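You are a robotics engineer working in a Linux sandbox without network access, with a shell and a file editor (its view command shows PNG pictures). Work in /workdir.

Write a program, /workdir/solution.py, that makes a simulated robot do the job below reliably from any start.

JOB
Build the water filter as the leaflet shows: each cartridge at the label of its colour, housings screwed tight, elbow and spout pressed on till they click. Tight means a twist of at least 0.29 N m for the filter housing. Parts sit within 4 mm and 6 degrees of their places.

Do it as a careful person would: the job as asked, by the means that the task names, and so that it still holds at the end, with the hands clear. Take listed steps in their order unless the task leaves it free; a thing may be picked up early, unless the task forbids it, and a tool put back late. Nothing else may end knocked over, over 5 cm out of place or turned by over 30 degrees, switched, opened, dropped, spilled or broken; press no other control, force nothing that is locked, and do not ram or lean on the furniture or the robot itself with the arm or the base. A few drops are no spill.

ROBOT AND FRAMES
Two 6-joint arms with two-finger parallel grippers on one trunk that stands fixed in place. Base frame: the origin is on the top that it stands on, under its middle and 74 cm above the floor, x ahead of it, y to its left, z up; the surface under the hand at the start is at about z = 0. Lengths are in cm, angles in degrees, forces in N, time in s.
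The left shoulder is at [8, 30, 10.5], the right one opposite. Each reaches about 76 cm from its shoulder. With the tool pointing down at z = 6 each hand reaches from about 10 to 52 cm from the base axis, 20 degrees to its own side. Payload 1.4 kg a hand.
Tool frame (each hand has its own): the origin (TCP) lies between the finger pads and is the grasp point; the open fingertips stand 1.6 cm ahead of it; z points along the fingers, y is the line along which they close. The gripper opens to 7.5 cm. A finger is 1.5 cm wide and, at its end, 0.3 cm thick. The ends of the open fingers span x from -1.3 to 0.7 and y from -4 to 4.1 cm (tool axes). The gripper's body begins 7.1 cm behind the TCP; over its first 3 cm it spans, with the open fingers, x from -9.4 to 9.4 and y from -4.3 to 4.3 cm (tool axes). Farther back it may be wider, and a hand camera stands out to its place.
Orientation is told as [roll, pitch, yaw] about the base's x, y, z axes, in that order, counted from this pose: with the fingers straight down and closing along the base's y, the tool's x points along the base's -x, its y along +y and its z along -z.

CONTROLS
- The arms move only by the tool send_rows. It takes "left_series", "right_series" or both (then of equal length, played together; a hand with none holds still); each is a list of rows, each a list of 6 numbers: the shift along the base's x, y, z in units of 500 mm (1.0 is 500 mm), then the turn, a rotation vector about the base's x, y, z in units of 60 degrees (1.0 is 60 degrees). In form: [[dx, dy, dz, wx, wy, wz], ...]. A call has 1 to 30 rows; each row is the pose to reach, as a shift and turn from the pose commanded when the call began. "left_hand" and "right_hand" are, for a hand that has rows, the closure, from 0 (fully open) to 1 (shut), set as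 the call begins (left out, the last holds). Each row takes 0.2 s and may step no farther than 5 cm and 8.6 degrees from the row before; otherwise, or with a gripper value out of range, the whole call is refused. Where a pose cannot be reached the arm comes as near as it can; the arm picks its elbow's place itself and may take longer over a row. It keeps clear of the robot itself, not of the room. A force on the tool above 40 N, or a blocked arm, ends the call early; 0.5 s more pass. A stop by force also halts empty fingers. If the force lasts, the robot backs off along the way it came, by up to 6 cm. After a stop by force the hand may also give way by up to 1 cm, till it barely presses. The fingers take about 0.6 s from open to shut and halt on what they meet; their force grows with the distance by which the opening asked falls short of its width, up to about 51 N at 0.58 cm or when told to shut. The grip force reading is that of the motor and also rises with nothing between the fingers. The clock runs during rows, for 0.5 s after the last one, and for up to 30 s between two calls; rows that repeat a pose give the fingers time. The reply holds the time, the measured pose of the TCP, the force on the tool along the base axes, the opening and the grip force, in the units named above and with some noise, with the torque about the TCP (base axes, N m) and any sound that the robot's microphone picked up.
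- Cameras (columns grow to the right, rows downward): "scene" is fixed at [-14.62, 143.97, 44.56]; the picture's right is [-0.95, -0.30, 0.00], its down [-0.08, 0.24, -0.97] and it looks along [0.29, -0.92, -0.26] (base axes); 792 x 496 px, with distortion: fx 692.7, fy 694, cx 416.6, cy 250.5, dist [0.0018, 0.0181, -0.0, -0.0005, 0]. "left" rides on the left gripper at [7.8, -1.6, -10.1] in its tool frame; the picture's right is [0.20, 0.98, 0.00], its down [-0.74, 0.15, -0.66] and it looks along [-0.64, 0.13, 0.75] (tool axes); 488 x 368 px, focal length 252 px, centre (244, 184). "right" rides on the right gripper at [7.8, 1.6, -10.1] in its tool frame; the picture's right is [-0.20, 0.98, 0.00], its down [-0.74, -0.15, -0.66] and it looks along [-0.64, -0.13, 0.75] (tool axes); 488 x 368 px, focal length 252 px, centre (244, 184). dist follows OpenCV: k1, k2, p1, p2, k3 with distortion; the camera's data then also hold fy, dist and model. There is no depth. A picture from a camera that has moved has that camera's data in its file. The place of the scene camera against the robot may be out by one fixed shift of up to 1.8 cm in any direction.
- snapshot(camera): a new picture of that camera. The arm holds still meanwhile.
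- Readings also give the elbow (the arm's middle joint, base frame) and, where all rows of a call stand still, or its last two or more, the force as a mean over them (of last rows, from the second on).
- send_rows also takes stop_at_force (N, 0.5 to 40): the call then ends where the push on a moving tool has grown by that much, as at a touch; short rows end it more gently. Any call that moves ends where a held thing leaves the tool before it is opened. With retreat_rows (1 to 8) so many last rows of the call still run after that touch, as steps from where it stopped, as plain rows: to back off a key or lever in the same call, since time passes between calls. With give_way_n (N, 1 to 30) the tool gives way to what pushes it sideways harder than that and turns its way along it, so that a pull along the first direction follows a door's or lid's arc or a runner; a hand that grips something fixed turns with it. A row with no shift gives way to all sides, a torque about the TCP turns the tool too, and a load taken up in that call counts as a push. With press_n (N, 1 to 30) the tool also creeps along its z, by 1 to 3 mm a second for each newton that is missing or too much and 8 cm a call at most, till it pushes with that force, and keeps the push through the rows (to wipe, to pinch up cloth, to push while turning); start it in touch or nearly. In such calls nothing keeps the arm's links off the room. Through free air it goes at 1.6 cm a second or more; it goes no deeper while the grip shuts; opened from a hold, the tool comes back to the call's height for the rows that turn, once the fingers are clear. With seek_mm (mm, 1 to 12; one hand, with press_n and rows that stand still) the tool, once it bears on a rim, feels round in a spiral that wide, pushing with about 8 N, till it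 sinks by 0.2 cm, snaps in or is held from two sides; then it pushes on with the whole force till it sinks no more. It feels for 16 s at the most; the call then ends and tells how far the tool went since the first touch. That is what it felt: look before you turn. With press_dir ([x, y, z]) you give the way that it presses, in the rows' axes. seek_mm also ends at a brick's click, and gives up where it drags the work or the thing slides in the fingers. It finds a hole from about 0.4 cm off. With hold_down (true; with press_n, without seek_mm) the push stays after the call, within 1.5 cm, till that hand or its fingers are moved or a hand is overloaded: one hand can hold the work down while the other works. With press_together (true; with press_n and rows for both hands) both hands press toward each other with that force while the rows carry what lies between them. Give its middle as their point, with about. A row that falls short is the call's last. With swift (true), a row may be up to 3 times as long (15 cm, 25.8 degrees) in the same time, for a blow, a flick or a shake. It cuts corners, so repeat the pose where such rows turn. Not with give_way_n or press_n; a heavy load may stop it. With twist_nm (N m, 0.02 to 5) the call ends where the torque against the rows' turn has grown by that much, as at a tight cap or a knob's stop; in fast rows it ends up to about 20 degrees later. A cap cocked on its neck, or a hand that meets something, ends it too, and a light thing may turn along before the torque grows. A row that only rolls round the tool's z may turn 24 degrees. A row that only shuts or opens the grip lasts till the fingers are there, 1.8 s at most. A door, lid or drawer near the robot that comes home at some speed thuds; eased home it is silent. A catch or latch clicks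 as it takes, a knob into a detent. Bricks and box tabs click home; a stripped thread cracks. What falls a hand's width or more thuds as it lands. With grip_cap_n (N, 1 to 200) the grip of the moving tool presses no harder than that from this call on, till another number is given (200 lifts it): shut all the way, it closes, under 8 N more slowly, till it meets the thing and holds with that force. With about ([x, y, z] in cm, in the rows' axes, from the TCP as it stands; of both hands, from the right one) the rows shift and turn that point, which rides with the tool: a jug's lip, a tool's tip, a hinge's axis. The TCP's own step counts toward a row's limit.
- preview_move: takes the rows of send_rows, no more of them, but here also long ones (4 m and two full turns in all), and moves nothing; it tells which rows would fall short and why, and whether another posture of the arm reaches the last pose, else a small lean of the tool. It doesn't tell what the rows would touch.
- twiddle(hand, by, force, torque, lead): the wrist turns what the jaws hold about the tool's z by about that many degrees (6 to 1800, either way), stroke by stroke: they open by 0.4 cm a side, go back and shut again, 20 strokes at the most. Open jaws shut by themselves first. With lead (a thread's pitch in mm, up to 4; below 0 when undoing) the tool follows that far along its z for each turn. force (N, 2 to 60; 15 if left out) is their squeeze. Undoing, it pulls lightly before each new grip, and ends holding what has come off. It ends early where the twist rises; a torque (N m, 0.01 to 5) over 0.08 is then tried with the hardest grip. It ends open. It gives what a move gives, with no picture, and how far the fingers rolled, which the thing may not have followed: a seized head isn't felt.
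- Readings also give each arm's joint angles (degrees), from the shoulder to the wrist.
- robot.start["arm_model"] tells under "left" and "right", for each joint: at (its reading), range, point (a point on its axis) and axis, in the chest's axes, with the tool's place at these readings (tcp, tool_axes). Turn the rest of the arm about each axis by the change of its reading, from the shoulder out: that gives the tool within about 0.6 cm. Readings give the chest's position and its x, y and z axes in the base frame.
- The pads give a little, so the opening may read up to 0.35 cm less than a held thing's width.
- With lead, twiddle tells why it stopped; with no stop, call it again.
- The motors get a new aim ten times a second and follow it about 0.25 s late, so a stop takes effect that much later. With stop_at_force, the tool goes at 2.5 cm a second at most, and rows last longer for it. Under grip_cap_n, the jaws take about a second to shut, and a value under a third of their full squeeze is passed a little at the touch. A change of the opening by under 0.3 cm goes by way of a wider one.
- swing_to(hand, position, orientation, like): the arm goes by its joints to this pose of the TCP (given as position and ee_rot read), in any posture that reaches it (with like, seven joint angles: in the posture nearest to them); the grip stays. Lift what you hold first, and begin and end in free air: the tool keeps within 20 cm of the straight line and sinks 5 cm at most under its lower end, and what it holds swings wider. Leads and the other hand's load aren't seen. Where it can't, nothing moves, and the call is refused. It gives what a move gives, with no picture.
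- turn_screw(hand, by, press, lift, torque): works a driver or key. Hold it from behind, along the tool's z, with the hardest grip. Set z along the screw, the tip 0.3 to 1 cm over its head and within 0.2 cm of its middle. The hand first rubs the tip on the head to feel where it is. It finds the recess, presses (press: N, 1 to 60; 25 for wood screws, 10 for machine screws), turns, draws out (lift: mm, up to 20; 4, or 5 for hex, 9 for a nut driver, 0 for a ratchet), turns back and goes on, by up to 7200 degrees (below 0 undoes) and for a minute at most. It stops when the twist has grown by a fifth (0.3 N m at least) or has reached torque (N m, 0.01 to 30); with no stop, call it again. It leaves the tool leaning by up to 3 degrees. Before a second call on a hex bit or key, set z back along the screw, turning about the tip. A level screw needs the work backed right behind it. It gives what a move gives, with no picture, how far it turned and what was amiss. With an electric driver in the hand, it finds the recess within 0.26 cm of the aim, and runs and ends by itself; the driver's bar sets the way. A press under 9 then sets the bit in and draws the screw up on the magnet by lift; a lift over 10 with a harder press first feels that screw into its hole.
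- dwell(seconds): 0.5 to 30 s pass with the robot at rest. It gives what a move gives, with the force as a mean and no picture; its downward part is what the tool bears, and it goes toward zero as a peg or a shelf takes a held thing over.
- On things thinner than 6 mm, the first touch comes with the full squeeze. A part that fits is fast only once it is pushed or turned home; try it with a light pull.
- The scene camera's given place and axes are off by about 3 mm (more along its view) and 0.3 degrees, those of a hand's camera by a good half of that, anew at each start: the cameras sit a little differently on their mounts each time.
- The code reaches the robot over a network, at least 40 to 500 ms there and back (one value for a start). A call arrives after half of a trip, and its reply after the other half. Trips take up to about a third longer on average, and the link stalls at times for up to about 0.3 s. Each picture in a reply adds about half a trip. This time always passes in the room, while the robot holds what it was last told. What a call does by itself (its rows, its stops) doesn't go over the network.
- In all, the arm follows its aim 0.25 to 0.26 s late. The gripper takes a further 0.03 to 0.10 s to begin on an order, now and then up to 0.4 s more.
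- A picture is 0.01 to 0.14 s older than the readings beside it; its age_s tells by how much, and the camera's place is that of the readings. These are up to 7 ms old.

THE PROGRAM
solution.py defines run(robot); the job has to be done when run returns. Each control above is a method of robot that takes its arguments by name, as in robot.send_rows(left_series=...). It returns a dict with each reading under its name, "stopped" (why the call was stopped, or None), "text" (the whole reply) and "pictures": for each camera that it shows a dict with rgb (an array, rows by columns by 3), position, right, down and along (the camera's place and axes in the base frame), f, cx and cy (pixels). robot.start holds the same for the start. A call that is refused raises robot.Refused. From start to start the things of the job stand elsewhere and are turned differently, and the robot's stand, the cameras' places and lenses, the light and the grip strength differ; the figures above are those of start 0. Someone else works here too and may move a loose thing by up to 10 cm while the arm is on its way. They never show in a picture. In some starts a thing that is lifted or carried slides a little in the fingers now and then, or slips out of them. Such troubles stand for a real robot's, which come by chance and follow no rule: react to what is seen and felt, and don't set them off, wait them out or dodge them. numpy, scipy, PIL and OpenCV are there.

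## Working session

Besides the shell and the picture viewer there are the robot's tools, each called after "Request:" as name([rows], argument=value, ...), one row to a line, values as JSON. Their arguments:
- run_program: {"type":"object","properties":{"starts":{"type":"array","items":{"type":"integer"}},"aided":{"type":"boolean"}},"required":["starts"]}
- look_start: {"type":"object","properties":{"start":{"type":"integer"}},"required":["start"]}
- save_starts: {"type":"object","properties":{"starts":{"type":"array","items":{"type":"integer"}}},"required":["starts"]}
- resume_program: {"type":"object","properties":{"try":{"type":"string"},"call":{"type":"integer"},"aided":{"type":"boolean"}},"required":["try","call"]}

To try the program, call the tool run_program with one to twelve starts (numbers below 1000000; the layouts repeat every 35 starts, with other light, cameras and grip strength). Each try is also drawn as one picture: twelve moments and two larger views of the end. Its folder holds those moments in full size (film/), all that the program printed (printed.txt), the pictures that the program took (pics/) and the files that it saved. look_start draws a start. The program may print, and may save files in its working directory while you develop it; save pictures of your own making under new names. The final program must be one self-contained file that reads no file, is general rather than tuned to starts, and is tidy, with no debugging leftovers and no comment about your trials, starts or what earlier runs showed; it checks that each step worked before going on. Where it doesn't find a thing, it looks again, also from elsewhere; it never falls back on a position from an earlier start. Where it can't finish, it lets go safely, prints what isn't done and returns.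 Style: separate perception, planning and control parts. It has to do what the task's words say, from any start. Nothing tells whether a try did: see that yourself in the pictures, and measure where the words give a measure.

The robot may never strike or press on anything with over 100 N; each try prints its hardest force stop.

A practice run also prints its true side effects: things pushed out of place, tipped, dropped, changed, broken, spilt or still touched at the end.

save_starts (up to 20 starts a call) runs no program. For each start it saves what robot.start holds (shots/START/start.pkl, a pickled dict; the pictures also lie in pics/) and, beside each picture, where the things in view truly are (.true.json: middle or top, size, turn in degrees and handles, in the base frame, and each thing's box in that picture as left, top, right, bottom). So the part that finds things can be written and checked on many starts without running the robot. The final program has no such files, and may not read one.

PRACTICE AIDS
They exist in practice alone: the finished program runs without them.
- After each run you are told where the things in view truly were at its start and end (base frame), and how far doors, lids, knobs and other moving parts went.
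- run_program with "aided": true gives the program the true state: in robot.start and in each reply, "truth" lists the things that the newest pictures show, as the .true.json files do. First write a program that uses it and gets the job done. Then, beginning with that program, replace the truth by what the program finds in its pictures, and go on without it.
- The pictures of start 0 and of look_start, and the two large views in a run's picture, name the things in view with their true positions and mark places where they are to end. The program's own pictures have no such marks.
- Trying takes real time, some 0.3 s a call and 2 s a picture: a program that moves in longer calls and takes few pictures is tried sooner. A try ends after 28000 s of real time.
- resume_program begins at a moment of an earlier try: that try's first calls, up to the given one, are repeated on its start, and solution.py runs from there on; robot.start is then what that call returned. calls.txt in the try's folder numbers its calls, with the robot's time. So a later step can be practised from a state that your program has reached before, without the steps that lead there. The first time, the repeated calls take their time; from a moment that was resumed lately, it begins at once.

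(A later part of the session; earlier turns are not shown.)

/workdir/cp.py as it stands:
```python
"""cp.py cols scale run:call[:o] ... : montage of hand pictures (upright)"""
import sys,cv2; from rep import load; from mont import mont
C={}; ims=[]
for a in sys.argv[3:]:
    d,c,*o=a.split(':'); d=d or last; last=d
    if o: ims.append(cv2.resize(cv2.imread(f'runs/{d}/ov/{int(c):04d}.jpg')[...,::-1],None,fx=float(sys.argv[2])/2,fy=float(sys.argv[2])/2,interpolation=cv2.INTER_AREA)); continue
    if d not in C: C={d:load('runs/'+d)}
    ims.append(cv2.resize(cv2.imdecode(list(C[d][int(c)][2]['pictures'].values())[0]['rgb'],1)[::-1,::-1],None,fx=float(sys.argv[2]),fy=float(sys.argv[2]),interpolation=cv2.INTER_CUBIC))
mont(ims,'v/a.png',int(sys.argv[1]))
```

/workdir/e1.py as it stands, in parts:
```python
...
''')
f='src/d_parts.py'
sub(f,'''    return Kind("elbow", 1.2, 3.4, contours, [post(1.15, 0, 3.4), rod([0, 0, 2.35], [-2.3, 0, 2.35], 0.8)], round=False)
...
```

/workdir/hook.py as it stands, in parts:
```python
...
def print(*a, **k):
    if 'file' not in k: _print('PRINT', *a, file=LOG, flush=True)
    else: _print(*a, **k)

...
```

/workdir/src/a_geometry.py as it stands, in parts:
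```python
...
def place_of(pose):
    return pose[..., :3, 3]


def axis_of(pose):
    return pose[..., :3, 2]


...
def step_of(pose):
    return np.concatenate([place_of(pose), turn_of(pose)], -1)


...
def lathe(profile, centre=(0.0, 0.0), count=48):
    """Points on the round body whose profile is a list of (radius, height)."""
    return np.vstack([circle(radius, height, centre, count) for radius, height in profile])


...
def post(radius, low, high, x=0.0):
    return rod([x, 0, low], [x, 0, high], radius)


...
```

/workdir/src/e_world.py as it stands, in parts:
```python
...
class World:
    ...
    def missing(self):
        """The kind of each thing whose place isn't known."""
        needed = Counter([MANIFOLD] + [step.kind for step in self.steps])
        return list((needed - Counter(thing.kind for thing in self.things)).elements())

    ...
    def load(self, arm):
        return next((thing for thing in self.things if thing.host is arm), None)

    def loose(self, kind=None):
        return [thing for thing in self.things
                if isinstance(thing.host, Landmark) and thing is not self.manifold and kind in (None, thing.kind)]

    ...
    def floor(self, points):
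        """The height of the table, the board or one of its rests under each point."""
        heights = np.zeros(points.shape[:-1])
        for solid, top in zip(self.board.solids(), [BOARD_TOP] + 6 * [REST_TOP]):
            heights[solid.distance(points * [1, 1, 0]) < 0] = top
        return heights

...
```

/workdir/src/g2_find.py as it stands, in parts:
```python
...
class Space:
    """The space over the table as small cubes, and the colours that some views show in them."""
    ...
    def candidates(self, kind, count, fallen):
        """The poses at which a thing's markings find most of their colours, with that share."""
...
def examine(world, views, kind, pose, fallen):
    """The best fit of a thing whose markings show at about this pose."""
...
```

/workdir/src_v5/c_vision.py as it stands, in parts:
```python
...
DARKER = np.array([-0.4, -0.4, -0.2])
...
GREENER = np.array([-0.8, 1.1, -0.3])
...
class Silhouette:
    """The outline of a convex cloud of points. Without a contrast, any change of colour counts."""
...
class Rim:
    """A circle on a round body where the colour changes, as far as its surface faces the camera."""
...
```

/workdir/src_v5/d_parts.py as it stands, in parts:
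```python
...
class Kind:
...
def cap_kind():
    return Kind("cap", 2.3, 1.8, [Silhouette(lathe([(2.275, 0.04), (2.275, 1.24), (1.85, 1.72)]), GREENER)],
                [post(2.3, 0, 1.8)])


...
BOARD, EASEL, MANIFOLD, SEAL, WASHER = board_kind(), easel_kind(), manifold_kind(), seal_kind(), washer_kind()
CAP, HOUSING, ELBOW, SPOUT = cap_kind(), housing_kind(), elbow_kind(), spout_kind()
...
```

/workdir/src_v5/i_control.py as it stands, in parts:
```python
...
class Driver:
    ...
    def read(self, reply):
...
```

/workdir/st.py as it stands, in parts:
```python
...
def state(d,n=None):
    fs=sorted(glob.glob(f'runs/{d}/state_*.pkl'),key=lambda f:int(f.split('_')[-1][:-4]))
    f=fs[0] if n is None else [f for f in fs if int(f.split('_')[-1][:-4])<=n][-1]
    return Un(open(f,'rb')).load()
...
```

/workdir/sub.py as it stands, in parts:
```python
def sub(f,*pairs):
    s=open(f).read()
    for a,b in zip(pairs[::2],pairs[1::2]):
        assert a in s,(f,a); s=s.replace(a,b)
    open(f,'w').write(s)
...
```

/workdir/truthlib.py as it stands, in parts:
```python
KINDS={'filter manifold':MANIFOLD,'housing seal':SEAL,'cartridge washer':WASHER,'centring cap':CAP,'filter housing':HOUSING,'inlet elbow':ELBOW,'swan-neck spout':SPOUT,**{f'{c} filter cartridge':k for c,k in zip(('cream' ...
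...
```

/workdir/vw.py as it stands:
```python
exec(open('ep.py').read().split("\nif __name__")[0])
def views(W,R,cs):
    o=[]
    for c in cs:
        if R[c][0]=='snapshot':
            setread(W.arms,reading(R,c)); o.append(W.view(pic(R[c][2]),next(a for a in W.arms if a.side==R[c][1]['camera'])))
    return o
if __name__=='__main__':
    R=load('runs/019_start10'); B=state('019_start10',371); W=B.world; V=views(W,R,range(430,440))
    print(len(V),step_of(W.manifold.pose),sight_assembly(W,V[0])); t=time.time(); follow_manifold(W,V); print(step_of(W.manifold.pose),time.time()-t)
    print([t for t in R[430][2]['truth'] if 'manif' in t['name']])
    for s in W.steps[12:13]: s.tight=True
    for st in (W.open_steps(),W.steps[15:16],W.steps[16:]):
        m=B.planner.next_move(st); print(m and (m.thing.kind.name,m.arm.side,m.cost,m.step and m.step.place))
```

View /workdir/v/a.png

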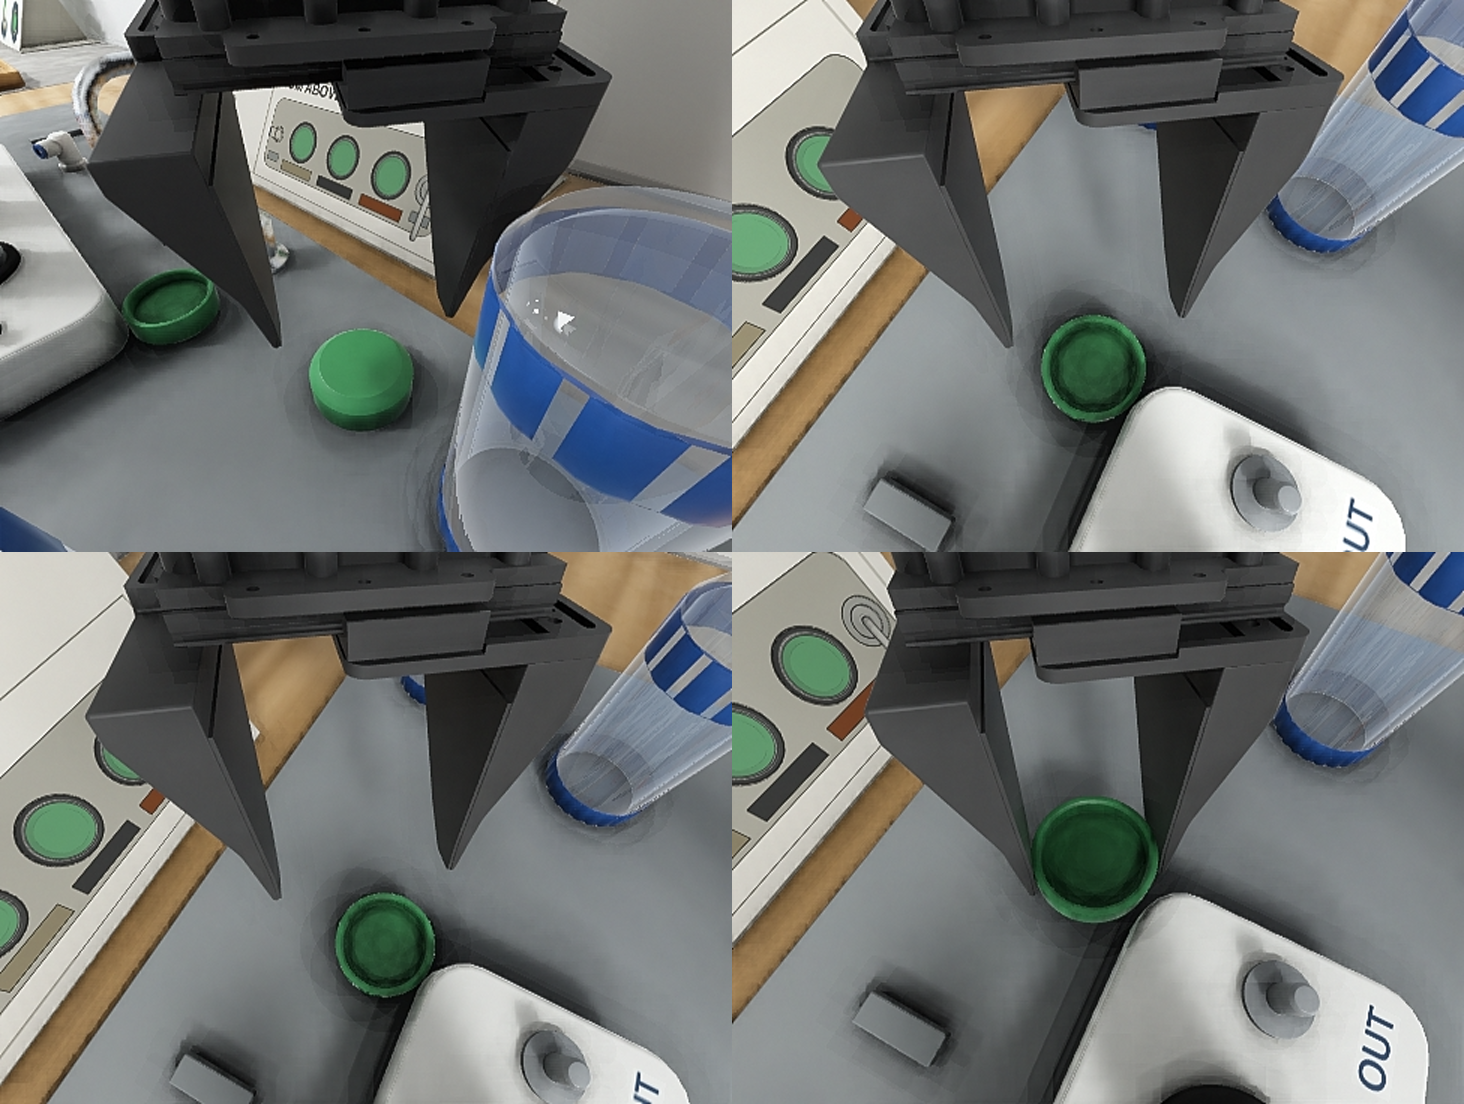

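```bash
cd /workdir && cat > e.py <<'E'
from sub import *
sub('src/d_parts.py','''    return Kind("cap", 2.3, 1.8, [Silhouette(lathe([(2.275, 0.04), (2.275, 1.24), (1.85, 1.72)]), GREENER)],
                [post(2.3, 0, 1.8)])
''','''    """Its dark hollow shows only from below."""
    contours = [Silhouette(lathe([(2.275, 0.04), (2.275, 1.24), (1.85, 1.72)]), GREENER),
                Rim(1.93, 0.0, (1, 0), (0, -1), DARKER)]
    return Kind("cap", 2.3, 1.8, contours, [post(2.3, 0, 1.8)])
''')
E
cat sub.py; python e.py; python build.py truthlib.py hook.py; cat > a1.py <<'E'
exec(open('vw.py').read().split("\nif __name__")[0])
for run,n,cs in (('021_start82',479,range(480,486)),('021_start87',325,range(323,331)),('021_start100',283,range(283,289))):
  R=load('runs/'+run); 
  B=state(run,n); W=B.world
  V=views(W,R,cs); print(run,len(V),[k.name for k in W.missing()])
  sp=Space(W,V)
  for fallen in (False,True):
    for col,pose in sorted(sp.candidates(CAP,3,fallen),key=lambda p:-p[0])[:1]:
        f=examine(W,V,CAP,pose,fallen)
        print(fallen,round(col,2),place_of(pose),'->',place_of(f.pose),axis_of(f.pose),round(f.support,2),round(f.count),f.witnesses)
E
python a1.py
```

```text
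def sub(f,*pairs):
    s=open(f).read()
    for a,b in zip(pairs[::2],pairs[1::2]):
        assert a in s,(f,a); s=s.replace(a,b)
    open(f,'w').write(s)
def cut(f,a,b,new):
    s=open(f).read(); i=s.index(a); j=s.index(b,i+1) if b else len(s)
    open(f,'w').write(s[:i]+new+s[j:])
021_start82 3 ['cap']
False 0.67 [ 25.   -38.42   0.7 ] -> [ 25.55 -38.37   0.74] [ 0. -0.  1.] 0.93 71 3
True 0.68 [ 25.   -38.42   2.5 ] -> [ 25.52 -38.36   0.78] [ 0.03 -0.01  1.  ] 0.94 72 3
021_start87 3 ['cap']
False 0.64 [ 41.5  -30.43   0.7 ] -> [ 41.42 -29.77   0.74] [0. 0. 1.] 0.52 40 2
True 0.69 [ 40.18 -29.87   2.18] -> [ 40.69 -30.02   2.74] [-0.    0.07 -1.  ] 0.71 140 3
021_start100 3 ['cap']
False 0.71 [17.5   2.92  0.  ] -> [17.25  3.05  0.11] [ 0. -0.  1.] 0.57 58 2
True 0.71 [17.2   3.09  0.79] -> [17.19  3.29  0.74] [-0.06  0.13  0.99] 0.82 82 3
```

```bash
cd /workdir && grep -n "PRINT" runs/021_start74/log.txt | head -12; ./ll 021_start74 860 925 | grep -v "^#[0-9]* t" | cut -c1-150; echo; grep -n "PRINT" runs/021_start84/log.txt | head -5;  ./ll 021_start84 150 215 | grep -v "^#[0-9]* t"| cut -c1-150
```

```text
518:PRINT Trying again: INJECTED drop cap.
594:PRINT Trying again: INJECTED drop housing.
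890:PRINT Trying again: the housing isn't where it was.
922:PRINT Trying again: no way is found to mount the housing.
945:PRINT Trying again: no way is found to mount the housing.
968:PRINT Trying again: no way is found to mount the housing.
991:PRINT Trying again: no way is found to mount the housing.
992:PRINT SKIPPED housing
1013:PRINT Trying again: INJECTED drop elbow.
#543s fit manifold sup 0.99 n 101 moved [0.03 0.08 0.02] turn 0.1 tilt 0.2 err [ 0.08 -0.08 0.04] ttilt 0 [0.7,7.5]
=== ADVANCE housing 1 call 543 cpu 43
 mem 241 MB wall 55
MOVE housing left tilt -75 cost 17.1 [14.56 20.93 4.71] -> [30. 48. 0.7] None
#545s fit housing sup 0.22 n 25 moved [ 0.12 0.03 -0.08] turn 0.1 tilt 67.4 err [ 1.27 -1.23 1.44] ttilt 85 [-0.5,7.0]
PRINT Trying again: the housing isnt where it was.
=== ADVANCE housing 1 call 547 cpu 44
 mem 241 MB wall 56
#549s
#552s
#554s fit manifold sup 0.92 n 469 moved [-0.02 -0.03 -0.13] turn 0.3 tilt 0.4 err [ 0.07 -0.12 -0.09] ttilt 0 [0.7,7.5]
 fit housing sup 0.25 n 64 moved [-0.13 0.08 -0.55] turn 4.5 tilt 4.6 err [ 0.27 -8.73 0.12] ttilt 0 [4.4,15.8]
#556s
#558s
#560s
#562s
#565s
#567s
#569s
#571s fit manifold sup 0.90 n 523 moved [-0.02 0.08 -0.08] turn 0.3 tilt 0.1 err [ 0.03 -0.07 -0.07] ttilt 0 [0.7,7.5]
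PRINT Trying again: no way is found to mount the housing.
=== ADVANCE housing 1 call 571 cpu 49
 mem 241 MB wall 62

64:PRINT INJECTED wrong manifold belief
68:PRINT Trying again: INJECTED drop seal.
179:PRINT Trying again: the seal isn't where it was.
290:PRINT Trying again: no way is found to mount the seal.
377:PRINT Trying again: no way is found to mount the seal.
#113s fit seal sup 0.87 n 84 moved [0.06 0.03 0.1 ] turn 1.3 tilt 1.4 err [ 0.03 0.08 -0.02] ttilt 2 [6.4,7.1]
 fit manifold sup 0.71 n 186 moved [-0.03 0.03 0. ] turn 0.2 tilt 0.2 err [-0. 0.09 0.01] ttilt 0 [0.7,7.5]
#115s fit seal sup 0.86 n 83 moved [0.02 0.02 0.04] turn 0.6 tilt 0.5 err [0.16 0.21 0.04] ttilt 1 [6.0,6.6]
 fit manifold sup 0.73 n 203 moved [0.1 0.09 0. ] turn 0.2 tilt 0.1 err [0.13 0.15 0.01] ttilt 0 [0.7,7.5]
 rel before [ 0.04 -0.07 2.18] [0. 0.]
#118s fit seal sup 0.82 n 56 moved [-0.01 -0.01 -0.01] turn 0.4 tilt 0.6 err [ 0.13 0.14 -0.06] ttilt 0 [4.8,5.3]
 SLIDE seal True [ 0.08 -0.09 0.54]
#122s fit manifold sup 0.84 n 230 moved [-0.05 0.09 -0.04] turn 0.2 tilt 0.2 err [-0.01 0.16 -0.03] ttilt 0 [0.7,7.5]
 fit seal sup 0.87 n 47 moved [0.03 0.02 0.1 ] turn 2.2 tilt 2.2 err [0.04 0.18 0.01] ttilt 0 [3.9,4.4]
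 SITS seal True [-0.02 0.03 0.1 -1.47 -1.62 0. ]
=== ADVANCE seal 1 call 122 cpu 22
 mem 261 MB wall 6
MOVE seal left tilt 10 cost 3.9 [31.99 25.97 1.59] -> [33.53 -2.24 3.85] station 3
#125s fit seal sup 0.19 n 11 moved [ 0.45 -0.49 -0.12] turn 0.2 tilt 13.3 err [-2.36 8.68 -5.33] ttilt 89 [2.8,10.7]
PRINT Trying again: the seal isnt where it was.
=== ADVANCE seal 1 call 127 cpu 22
 mem 261 MB wall 6
#129s
#131s
#133s fit manifold sup 0.85 n 554 moved [-0.11 -0.1 0. ] turn 0.2 tilt 0.4 err [-0.11 0.05 -0.03] ttilt 0 [0.7,7.5]
 fit seal sup 0.47 n 61 moved [-0.05 -0.3 0.11] turn 0.9 tilt 1.1 err [-0.02 -8.55 0.01] ttilt 0 [3.9,4.4]
#136s
#138s
#140s fit manifold sup 0.72 n 906 moved [-0.05 -0.04 -0.05] turn 0.3 tilt 0.3 err [-0.01 0.02 -0.04] ttilt 0 [0.7,7.5]
 fit seal sup 0.56 n 105 moved [ 0. -0.31 0.03] turn 0.4 tilt 0.5 err [ 0.07 -8.65 -0.03] ttilt 0 [3.9,4.4]
#144s
#146s
#148s
#150s
#153s
#155s
```

```bash
cd /workdir && python cp.py 3 1.1 021_start74:545 :549 :552 021_start84:125 :129 :133; cat > a1.py <<'E'
exec(open('vw.py').read().split("\nif __name__")[0])
for run,ns,k in (('021_start74',(400,543,571,600),HOUSING),('021_start84',(122,170,220),SEAL)):
  R=load('runs/'+run); 
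  for n in ns:
    B=state(run,n); W=B.world
    print(run,n,[k.name for k in W.missing()],[(t.middle,axis_of(t.pose)) for t in W.loose(k)], step_of(W.manifold.pose))
  c=ns[1]+2 if k is HOUSING else 129
  print([(t['centre'],t['tilt'],t['yaw'],t['foot_top_z']) for t in R[c][2]['truth'] if KINDS.get(t['name']) is k], place_of(W.board.pose))
E
python a1.py
```

```text
021_start74 400 [] [(array([ 54.95, -13.67,   2.8 ]), array([ 1.  ,  0.02, -0.  ])), (array([14.55, 20.91,  4.71]), array([0.74, 0.55, 0.38]))] [ 24.    18.79   3.89  -0.18  -0.06 -90.16]
021_start74 543 [] [(array([14.56, 20.93,  4.71]), array([0.74, 0.55, 0.38]))] [ 24.08  18.81   3.94  -0.2    0.13 -90.14]
021_start74 571 [] [(array([13.39, 22.21,  3.18]), array([0.47, 0.88, 0.08]))] [ 24.04  18.75   3.91  -0.17   0.1  -90.2 ]
021_start74 600 [] [(array([13.39, 22.22,  3.17]), array([0.47, 0.88, 0.08]))] [ 24.04  18.76   3.91  -0.17   0.1  -90.21]
[([24.1, 27.3, 10.1], 0, -132.0, [4.4, 15.8]), ([13.4, 22.2, 3.2], 85, -29.0, [-0.5, 7.0]), ([24.0, 18.9, 10.1], 0, 80.0, [4.4, 15.8])] [30.54 15.95 -0.02]
021_start84 122 [] [(array([31.99, 25.97,  1.59]), array([-0.13, -0.19,  0.97]))] [ 33.5    6.16   3.87  -0.06   0.25 -89.82]
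021_start84 170 ['seal'] [] [ 33.5    6.16   3.87  -0.06   0.25 -89.82]
021_start84 220 ['seal'] [] [ 33.5    6.16   3.87  -0.06   0.25 -89.82]
[([34.8, 16.8, 6.8], 89, -25.0, [2.8, 10.7]), ([33.5, 14.4, 4.6], 9, 103.0, [3.7, 5.5]), ([33.5, 6.0, 4.2], 0, 93.0, [3.9, 4.4])] [35.38  5.96 -0.03]
```

View /workdir/v/a.png

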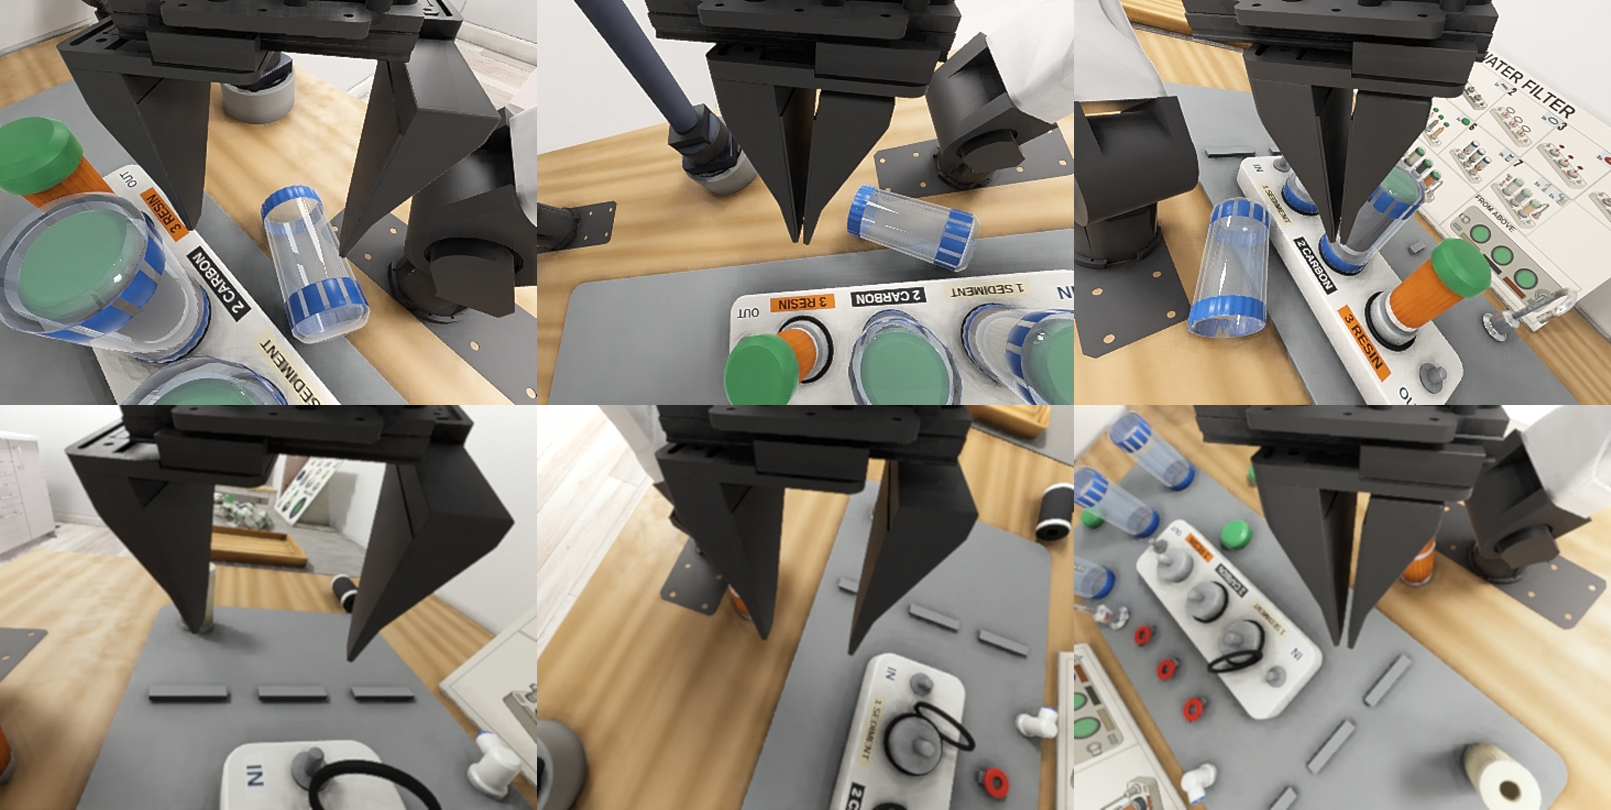

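```bash
cd /workdir && ./ll 021_start84 60 125 | cut -c1-150 | grep -v "^#[0-9]* t"; cat > a1.py <<'E'
exec(open('vw.py').read().split("\nif __name__")[0])
R=load('runs/021_start84'); last=None
for c in range(50,130):
    if R[c][0]=='snapshot':
        s=[(t['centre'],t['tilt']) for t in R[c][2]['truth'] if KINDS.get(t['name']) is SEAL]
        if s!=last: print(c,s)
        last=s
E
python a1.py
```

```text
#56s fit seal sup 0.77 n 68 moved [ 0.07 0.01 -0.01] turn 1.0 tilt 1.0 err [0.02 0. 0.08] ttilt 1 [3.8,4.4]
PRINT INJECTED wrong manifold belief
PRINT Trying again: INJECTED drop seal.
=== ADVANCE seal 3 call 61 cpu 15
 mem 261 MB wall 3
#63s
#65s
#67s fit manifold sup 0.69 n 482 moved [-3.89 1.15 0.42] turn 9.5 tilt 0.5 err [0.18 0.04 0.39] ttilt 0 [0.7,7.5]
 fit seal sup 0.56 n 94 moved [-0.11 -0.08 0.13] turn 2.8 tilt 2.7 err [ 1.52 -11.65 3.07] ttilt 167 [0.4,2.8]
 fit seal sup 0.57 n 63 moved [-0.05 -0.01 0.35] turn 0.4 tilt 0.9 err [ 1.63 -19.97 3.29] ttilt 167 [0.4,2.8]
 fit seal sup 0.59 n 24 moved [0.15 0.05 0.12] turn 1.4 tilt 1.6 err [ 1.89 -28.32 3.06] ttilt 167 [0.4,2.8]
MOVE seal left tilt -0 cost 2.7 [34.98 29.46 1.65] -> [33.55 14.43 3.91] station 1
#69s fit seal sup 0.84 n 66 moved [0.01 0.07 0.23] turn 0.2 tilt 0.5 err [-0.01 0.02 0.18] ttilt 3 [1.3,2.1]
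#71s fit seal sup 0.83 n 65 moved [-0.12 0.02 0.21] turn 0.4 tilt 0.7 err [-0.13 -0. 0.18] ttilt 3 [1.3,2.1]
#80s fit seal sup 0.76 n 68 moved [ 0.07 0.06 -0.1 ] turn 1.2 tilt 1.9 err [-0.1 -0.06 0.01] ttilt 1 [3.8,4.5]
#83s fit seal sup 0.75 n 67 moved [-0.02 -0.04 -0.07] turn 1.2 tilt 1.2 err [-0.03 0.03 -0.09] ttilt 1 [7.7,8.3]
 fit manifold sup 0.72 n 160 moved [-0.12 -0. -0.03] turn 0.4 tilt 0.2 err [-0.04 0.04 -0.02] ttilt 0 [0.7,7.5]
#85s fit seal sup 0.80 n 77 moved [0.04 0.06 0.11] turn 1.5 tilt 1.6 err [-0.03 0.07 0.04] ttilt 2 [6.4,7.2]
 fit manifold sup 0.76 n 180 moved [-0.03 0.01 -0. ] turn 0.3 tilt 0.2 err [0. 0.05 0. ] ttilt 0 [0.7,7.5]
#87s fit seal sup 0.83 n 79 moved [-0.01 -0.02 -0.04] turn 0.8 tilt 1.2 err [0.07 0.24 0.07] ttilt 1 [5.8,6.4]
 fit manifold sup 0.76 n 174 moved [0.08 0.13 0.04] turn 0.3 tilt 0.2 err [0.1 0.17 0.05] ttilt 0 [0.7,7.5]
 rel before [ 0.13 -0.08 1.98] [0. 0.]
#90s fit seal sup 0.67 n 41 moved [-0.03 -0.04 -0.04] turn 0.4 tilt 0.5 err [-0.04 0.07 -0.01] ttilt 1 [4.7,5.3]
 SLIDE seal True [ 0.05 -0.04 0.43]
#94s fit manifold sup 0.87 n 219 moved [0.05 0.1 0.06] turn 0.2 tilt 0.1 err [0.08 0.16 0.06] ttilt 0 [0.7,7.5]
 fit seal sup 0.64 n 33 moved [-0.08 -0.14 0.17] turn 2.7 tilt 2.6 err [-0.04 -0. -0.22] ttilt 9 [3.7,5.5]
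 SITS seal True [ 0.14 -0.08 0.17 1.19 2.42 0. ]
56 [([25.5, 29.5, 4.1], 1), ([35.0, 29.5, 1.7], 0), ([44.5, 29.5, 1.7], 0)]
63 [([32.0, 26.0, 1.6], 167), ([35.0, 29.5, 1.7], 3), ([44.5, 29.5, 1.7], 0)]
80 [([32.4, 26.6, 2.9], 135), ([35.0, 29.6, 4.2], 1), ([44.5, 29.5, 1.7], 0)]
83 [([35.1, 16.6, 6.8], 90), ([33.6, 14.4, 8.0], 1), ([44.5, 29.5, 1.7], 0)]
85 [([35.0, 16.6, 6.7], 90), ([33.6, 14.4, 6.8], 2), ([44.5, 29.5, 1.7], 0)]
87 [([35.0, 16.6, 6.7], 90), ([33.4, 14.2, 6.1], 1), ([44.5, 29.5, 1.7], 0)]
90 [([34.7, 16.8, 6.8], 90), ([33.6, 14.4, 5.0], 1), ([44.5, 29.5, 1.7], 0)]
94 [([34.7, 16.8, 6.8], 89), ([33.5, 14.4, 4.6], 9), ([44.5, 29.5, 1.7], 0)]
107 [([34.7, 16.8, 6.8], 89), ([33.5, 14.4, 4.6], 9), ([44.5, 29.6, 4.0], 0)]
110 [([34.7, 16.8, 6.8], 89), ([33.5, 14.4, 4.6], 9), ([33.7, 6.1, 8.1], 1)]
113 [([34.7, 16.8, 6.8], 89), ([33.5, 14.4, 4.6], 9), ([33.6, 6.0, 6.8], 2)]
115 [([34.7, 16.8, 6.8], 89), ([33.5, 14.4, 4.6], 9), ([33.4, 5.9, 6.3], 1)]
118 [([34.7, 16.8, 6.8], 89), ([33.5, 14.4, 4.6], 9), ([33.5, 6.0, 5.1], 0)]
122 [([34.8, 16.8, 6.8], 89), ([33.5, 14.4, 4.6], 9), ([33.5, 6.0, 4.2], 0)]
```

```bash
cd /workdir; cat src/i_control.py; cat tq.py
```

```text
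from h_plan import *
# ======================================================================================
# Control
# ======================================================================================


class Driver:
    """Sends the arms along postures and keeps their readings."""

    SCATTER = np.array([0.05, 0.05, 0.05, 0.2, 0.2, 0.2])  # how far from its aim the tool comes to rest by chance

    def __init__(self, robot, arms):
        self.robot = robot
        self.arms = arms
        self.reply = None
        self.sounds = []
        self.read(robot.start)
        for arm in arms:
            arm.home = arm.joints
        self.command = {arm: arm.read_pose(arm.joints) for arm in arms}
        self.lag = {arm: np.zeros(6) for arm in arms}
        self.droop = {arm: np.zeros(6) for arm in arms}

    def listen(self, reply):
        self.sounds += [line for line in reply["text"].splitlines() if line.startswith("heard")]

    def heard(self, *words):
        return any(word in sound for word in words for sound in self.sounds)

    def read(self, reply):
        self.reply = reply
        self.listen(reply)
        for arm in self.arms:
            pose = shift(reply[f"{arm.side}_position"])
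            pose[:3, :3] = Rotation.from_euler("xyz", reply[f"{arm.side}_ee_rot"], degrees=True).as_matrix()
            arm.joints = arm.read_joints(pose @ DOWN)
            arm.opening = reply[f"{arm.side}_width"]

    def picture(self, camera):
        reply = self.robot.snapshot(camera=camera)
        self.listen(reply)
        return reply["pictures"][camera]

    def torque(self, arm):
        return np.array(self.reply[f"{arm.side}_ft_torque"])

    def bears(self, arm):
        """Whether the tool rests on something."""
        return self.reply[f"{arm.side}_ft_force"][2] > 5.5

    def load_slipped(self):
        return "left the tool" in self.reply["text"]

    def fell_short(self):
        return "out of reach" in self.reply["text"]

    def send(self, arm, poses, opening=None, **options):
        """One call that commands these poses. Tells why it stopped, or None."""
        start = self.command[arm]
        if np.any(norm(step_of(inverse(start) @ poses[0]).reshape(2, 3)) > [4.8, 8.3]):
            poses = np.vstack([blend(start, poses[0], np.array([1, 2]) / 3), poses])
        rows = np.hstack([place_of(poses - start) / 50, turn_of(poses @ inverse(start)) / 60])
        options[f"{arm.side}_series"] = rows.round(6).tolist()
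        if opening is not None:
            options[f"{arm.side}_hand"] = float(np.clip(1 - opening / FULL_OPENING, 0, 1))
        try:
            self.read(self.robot.send_rows(**options))
        except self.robot.Refused as refusal:
            raise Setback(f"a move was refused: {refusal}") from refusal
        self.command[arm] = poses[-1]
        if self.reply["stopped"] or self.fell_short():
            self.command[arm] = arm.read_pose(arm.joints)
        return self.reply["stopped"]

    def send_joints(self, arm, joints, opening=None, **options):
        return self.send(arm, arm.read_pose(np.clip(joints, Arm.LOW - 1.7, Arm.HIGH + 1.7)), opening, **options)

    def stay(self, arm, opening=None, rows=3, **options):
        """Keep the arm where it is. Most of the lead that overcame its friction is taken back, or it would creep."""
        joints = arm.read_joints(self.command[arm]) - 0.6 * self.lag[arm]
        self.lag[arm] *= 0.4
        return self.send_joints(arm, [joints] * rows, opening, **options)

    def grip(self, arm, force):
        """Shut the fingers with a force, and wait till they have come to rest."""
        self.stay(arm, 0.0, grip_cap_n=force)
        for _ in range(8):
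            before = arm.opening
            self.send(arm, np.array([self.command[arm]] * 2), 0.0)
            if before - arm.opening < 0.15:
                break

    @staticmethod
    def lag_after(lag, joints, change):
        """By how much friction makes each joint trail its command: the more, the more weight the joint bears."""
        shoulder, _, wrist = np.abs(Arm.moments(joints))
        full = np.sign(change) * [0.18, min(0.12 + 0.068 * shoulder, 0.68), 0.42, 0.25 + 0.12 * wrist, 0.28, 0.25]
        return full + (lag - full) * np.exp(-np.abs(change) / 0.15)

    def follow(self, arm, way, opening=None, pace=1.0, **options):
        """Go through postures, easing in and out, each joint commanded ahead by its lag and droop."""
        way = polyline(np.vstack([arm.joints, way]), 1.0)
        tools = arm.read_pose(way)
        effort = [norm(place_of(tools[1:] - tools[:-1])) / 4.0, np.abs(np.diff(way, axis=0)).max(1) / 8.0,
                  norm(turn_of(tools[1:] @ inverse(tools[:-1]))) / 7.0]
        effort = np.append(0, np.cumsum(np.max(effort, 0))) / pace
        count = int(effort[-1] + min(3.0, 2 + effort[-1]))
        speeds = np.minimum(3, np.minimum(np.arange(count) + 1, count - np.arange(count)))
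        rows = np.column_stack([np.interp(np.cumsum(speeds) / speeds.sum() * effort[-1], effort, j) for j in way.T])
        for chunk in np.array_split(rows, (count + 27) // 28):
            commands = []
            for row, change in zip(chunk, np.diff(chunk, axis=0, prepend=[arm.joints])):
                self.lag[arm] = self.lag_after(self.lag[arm], row, change)
                commands.append(row + self.lag[arm] + self.droop[arm])
            if self.send_joints(arm, commands, opening, **options):
                break
        return self.reply["stopped"]

    def travel(self, arm, way, opening=None, pace=1.0):
        """Follow postures through free air, and learn the arm's droop from where it comes to rest."""
        if self.follow(arm, way, opening, pace):
            raise Setback(f"the {arm.side} arm was {self.reply['stopped']}")
        if norm(place_of(arm.tool(way[-1]) - arm.pose)) > 2.5:
            raise Setback(f"the {arm.side} arm has met something")
        if self.bears(arm) or self.fell_short():
            return
        moved = arm.read_pose(arm.joints + np.eye(6))
        slopes = step_of(inverse(arm.read_pose(arm.joints)) @ moved) / self.SCATTER
        miss = np.linalg.solve(slopes @ slopes.T + 4 * np.eye(6), slopes @ slopes.T @ (way[-1] - arm.joints))
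        self.droop[arm] = np.clip(self.droop[arm] + miss * np.clip(np.abs(miss).max() / 2, 0.25, 0.8), -2.5, 2.5)

    @staticmethod
    def line(arm, goal):
        """The postures on the straight way to a tool pose."""
        way = arm.reach(blend(arm.pose, goal, np.linspace(0.1, 1, 10)))
        if arm.slack(way).min() < -6:
            raise Setback("a pose is out of reach")
        return arm.within(way, 1.2)

    def glide(self, arm, goal, opening=None, pace=0.5):
        self.travel(arm, self.line(arm, goal), opening, pace)

    def press(self, arm, goal, limit=15):
        """Go slowly toward a tool pose that may lie beyond a touch: the soft arm then presses."""
        return self.follow(arm, self.line(arm, goal), pace=0.3, stop_at_force=limit)

    def relax(self, arm, opening=None):
        """Take the strain out of an arm that presses or twists."""
        self.follow(arm, self.line(arm, shift(Z * 0.03) @ arm.pose), opening)

    def settle(self, arm, goal, tolerance, point=(0, 0, 0), tries=4):
        """Go to a tool pose till a point of the tool is within a tolerance (height counts half). Gives the miss."""
        def miss():
            return norm((carry(arm.pose, [point]) - carry(goal, [point]))[0] * [1, 1, 0.5])

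        for _ in range(tries):
            if miss() > tolerance:
                self.glide(arm, goal, pace=0.35)
        return miss()

    def wind(self, arm, way, **options):
        """Go on from the present command by the changes of posture along a way, a row for each."""
        commands = arm.read_joints(self.command[arm]) + way - arm.joints
        return any(self.send_joints(arm, chunk, **options) for chunk in np.array_split(commands, len(way) // 29 + 1))
import glob,re,sys
for d in sorted(glob.glob(f'runs/{sys.argv[1]}_start*')):
    L=open(d+'/log.txt').read().split('\n'); o=[]
    for i,l in enumerate(L):
        if 'twist_nm' in l and 'stopped' in l:
            s=[]
            for m in L[i:i+9]:
                if s and ' n4 ' not in m: break
                s.append(re.search(r' T \[[^,]*,[^,]*, ([^\]]*)\]',m)[1].replace('0.','.'))
            o.append(' '.join(s))
    print(d[9:],sum('twist_nm' in l for l in L),'|'.join(o))
```

```bash
cd /workdir && grep -n "def lying" -A3 src/*.py; grep -n "def gripper_balls" -A22 src/b_arm.py; cat fa.py; cat > a1.py <<'E'
exec(open('vw.py').read().split("\nif __name__")[0])
for run,n,k in (('021_start82',930,ELBOW),('021_start84',1150,ELBOW),('021_start78',780,ELBOW),('021_start89',900,SPOUT),('021_start100',920,SPOUT),('021_start100',340,CAP)):
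    B=state(run,n); W=B.world
    print(run,n,[k.name for k in W.missing()],[(place_of(t.pose),t.pose[2,:3],W.floor(t.middle)) for t in W.loose(k)])
E
python a1.py; python fa.py 2>&1 | grep -i "elbow\|spout" | cut -c1-200
```

```text
src/a_geometry.py:82:def lying(pose):
src/a_geometry.py-83-    return abs(pose[2, 2]) < 0.6
src/a_geometry.py-84-
src/a_geometry.py-85-
36:def gripper_balls(opening):
37-    """The gripper as balls (x, y, z, radius) in the tool frame, with a margin that grows away from the tips."""
38-    balls = [(x, y, -7.6, 1.9) for x, y in grid(np.linspace(-8.2, -0.4, 5), np.linspace(-3.1, 3.1, 4))]
39-    for z in (1.35, 0.8, 0.0, -1.0, -2.2, -3.5, -5.0, -6.4):
40-        low, high, thick = (np.interp(-z, -np.array(FINGER)[:, 0], column) for column in np.array(FINGER).T[1:])
41-        across = np.linspace(low + thick / 2 + 0.1, high - thick / 2 - 0.1, 3 if z > -2 else 4)
42-        balls += [(x, way * (opening + thick) / 2, z, thick / 2 + 0.2 - 0.06 * z) for x, way in grid(across, (-1, 1))]
43-    return np.array(balls)
44-
45-
46-class Arm:
47-    """An arm's state and kinematics as its motors tell them, and the errors by which it truly lies elsewhere."""
48-
49-    AXES = (Z, Y, Y, Y, -X, Z)
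50-    LINKS = np.array([[2, 0, 0], [0, 0, 26.4], [-6, 0, 24.5], [0, 0, 7.4], [0, 0, 0], [4.4, 0, 16.63]])
51-    LOW = np.array([-143.0, -86.0, 27.0, -86.0, -86.0, -116.0])
52-    HIGH = np.array([143.0, 116.0, 170.0, 86.0, 86.0, 116.0])
53-    # Shift and tilt of the stand, offsets of the joints, their sag per N m, shift and turn of the hand.
54-    ERROR_SPREAD = np.array([1, 1, 0.7, 0.5, 0.5, 0.01, 1, 1, 1, 3, 3, 3, 0.1, 0.15, 0.4, 0.2, 0.2, 0.4, 0.3, 0.3, 0.3])
55-
56-    def __init__(self, side, base):
57-        self.side = side
58-        self.base = np.asarray(base, float)
exec(open('vw.py').read().split("\nif __name__")[0])
def drops(run):
    for d in sorted(glob.glob(f'runs/{run}_start*')):
        L=open(d+'/log.txt').read().split('\n')
        for i,l in enumerate(L):
            if 'INJECTED drop' in l:
                adv=[int(re.search(r'call (\d+)',m)[1]) for m in L[i:] if m.startswith('===')]
                yield d[5:],l.split('drop ')[1][:-1],adv+[9999]
if __name__=='__main__':
    R={}
    for d,name,adv in drops('021'):
        if name not in sys.argv[1:]: continue
        if d not in R: R={d:load('runs/'+d)}
        k=next(k for k in KIND_LIST if k.name==name); B0=state(d,adv[0]); W=state(d,adv[1]).world
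        T={(*t['centre'],t['tilt'],t['yaw']) for c in range(adv[0],min(adv[1],adv[0]+14,len(R[d]))) if R[d][c][0]=='snapshot' for t in R[d][c][2]['truth'] if KINDS.get(t['name']) is k and all(norm(o.middle-t['centre'])>1 for o in B0.world.things if o.kind is k)}
        print(d[9:],name,adv[:2],'true',list(T)[:2],'est',[(t.middle.round(1),t.pose[2,:3].round(1)) for t in W.loose(k) if all(norm(o.middle-t.middle)>1 for o in B0.world.things)])
021_start82 930 [] [(array([42.46, 14.26,  1.51]), array([0.16, 0.98, 0.11]), array(0.7))]
021_start84 1150 [] [(array([50.92, 18.61,  1.44]), array([-0.12, -0.99,  0.06]), array(0.))]
021_start78 780 [] [(array([ 47.01, -20.88,   1.77]), array([ 0.05,  0.99, -0.16]), array(0.7))]
021_start89 900 [] [(array([46.77, -9.18,  2.75]), array([-0.98, -0.1 , -0.15]), array(0.7))]
021_start100 920 [] [(array([18.92, -0.18,  2.04]), array([-0.99, -0.08, -0.12]), array(0.))]
021_start100 340 [] [(array([17.13,  3.37,  1.91]), array([-0.02, -0.04, -1.  ]), array(0.))]
```

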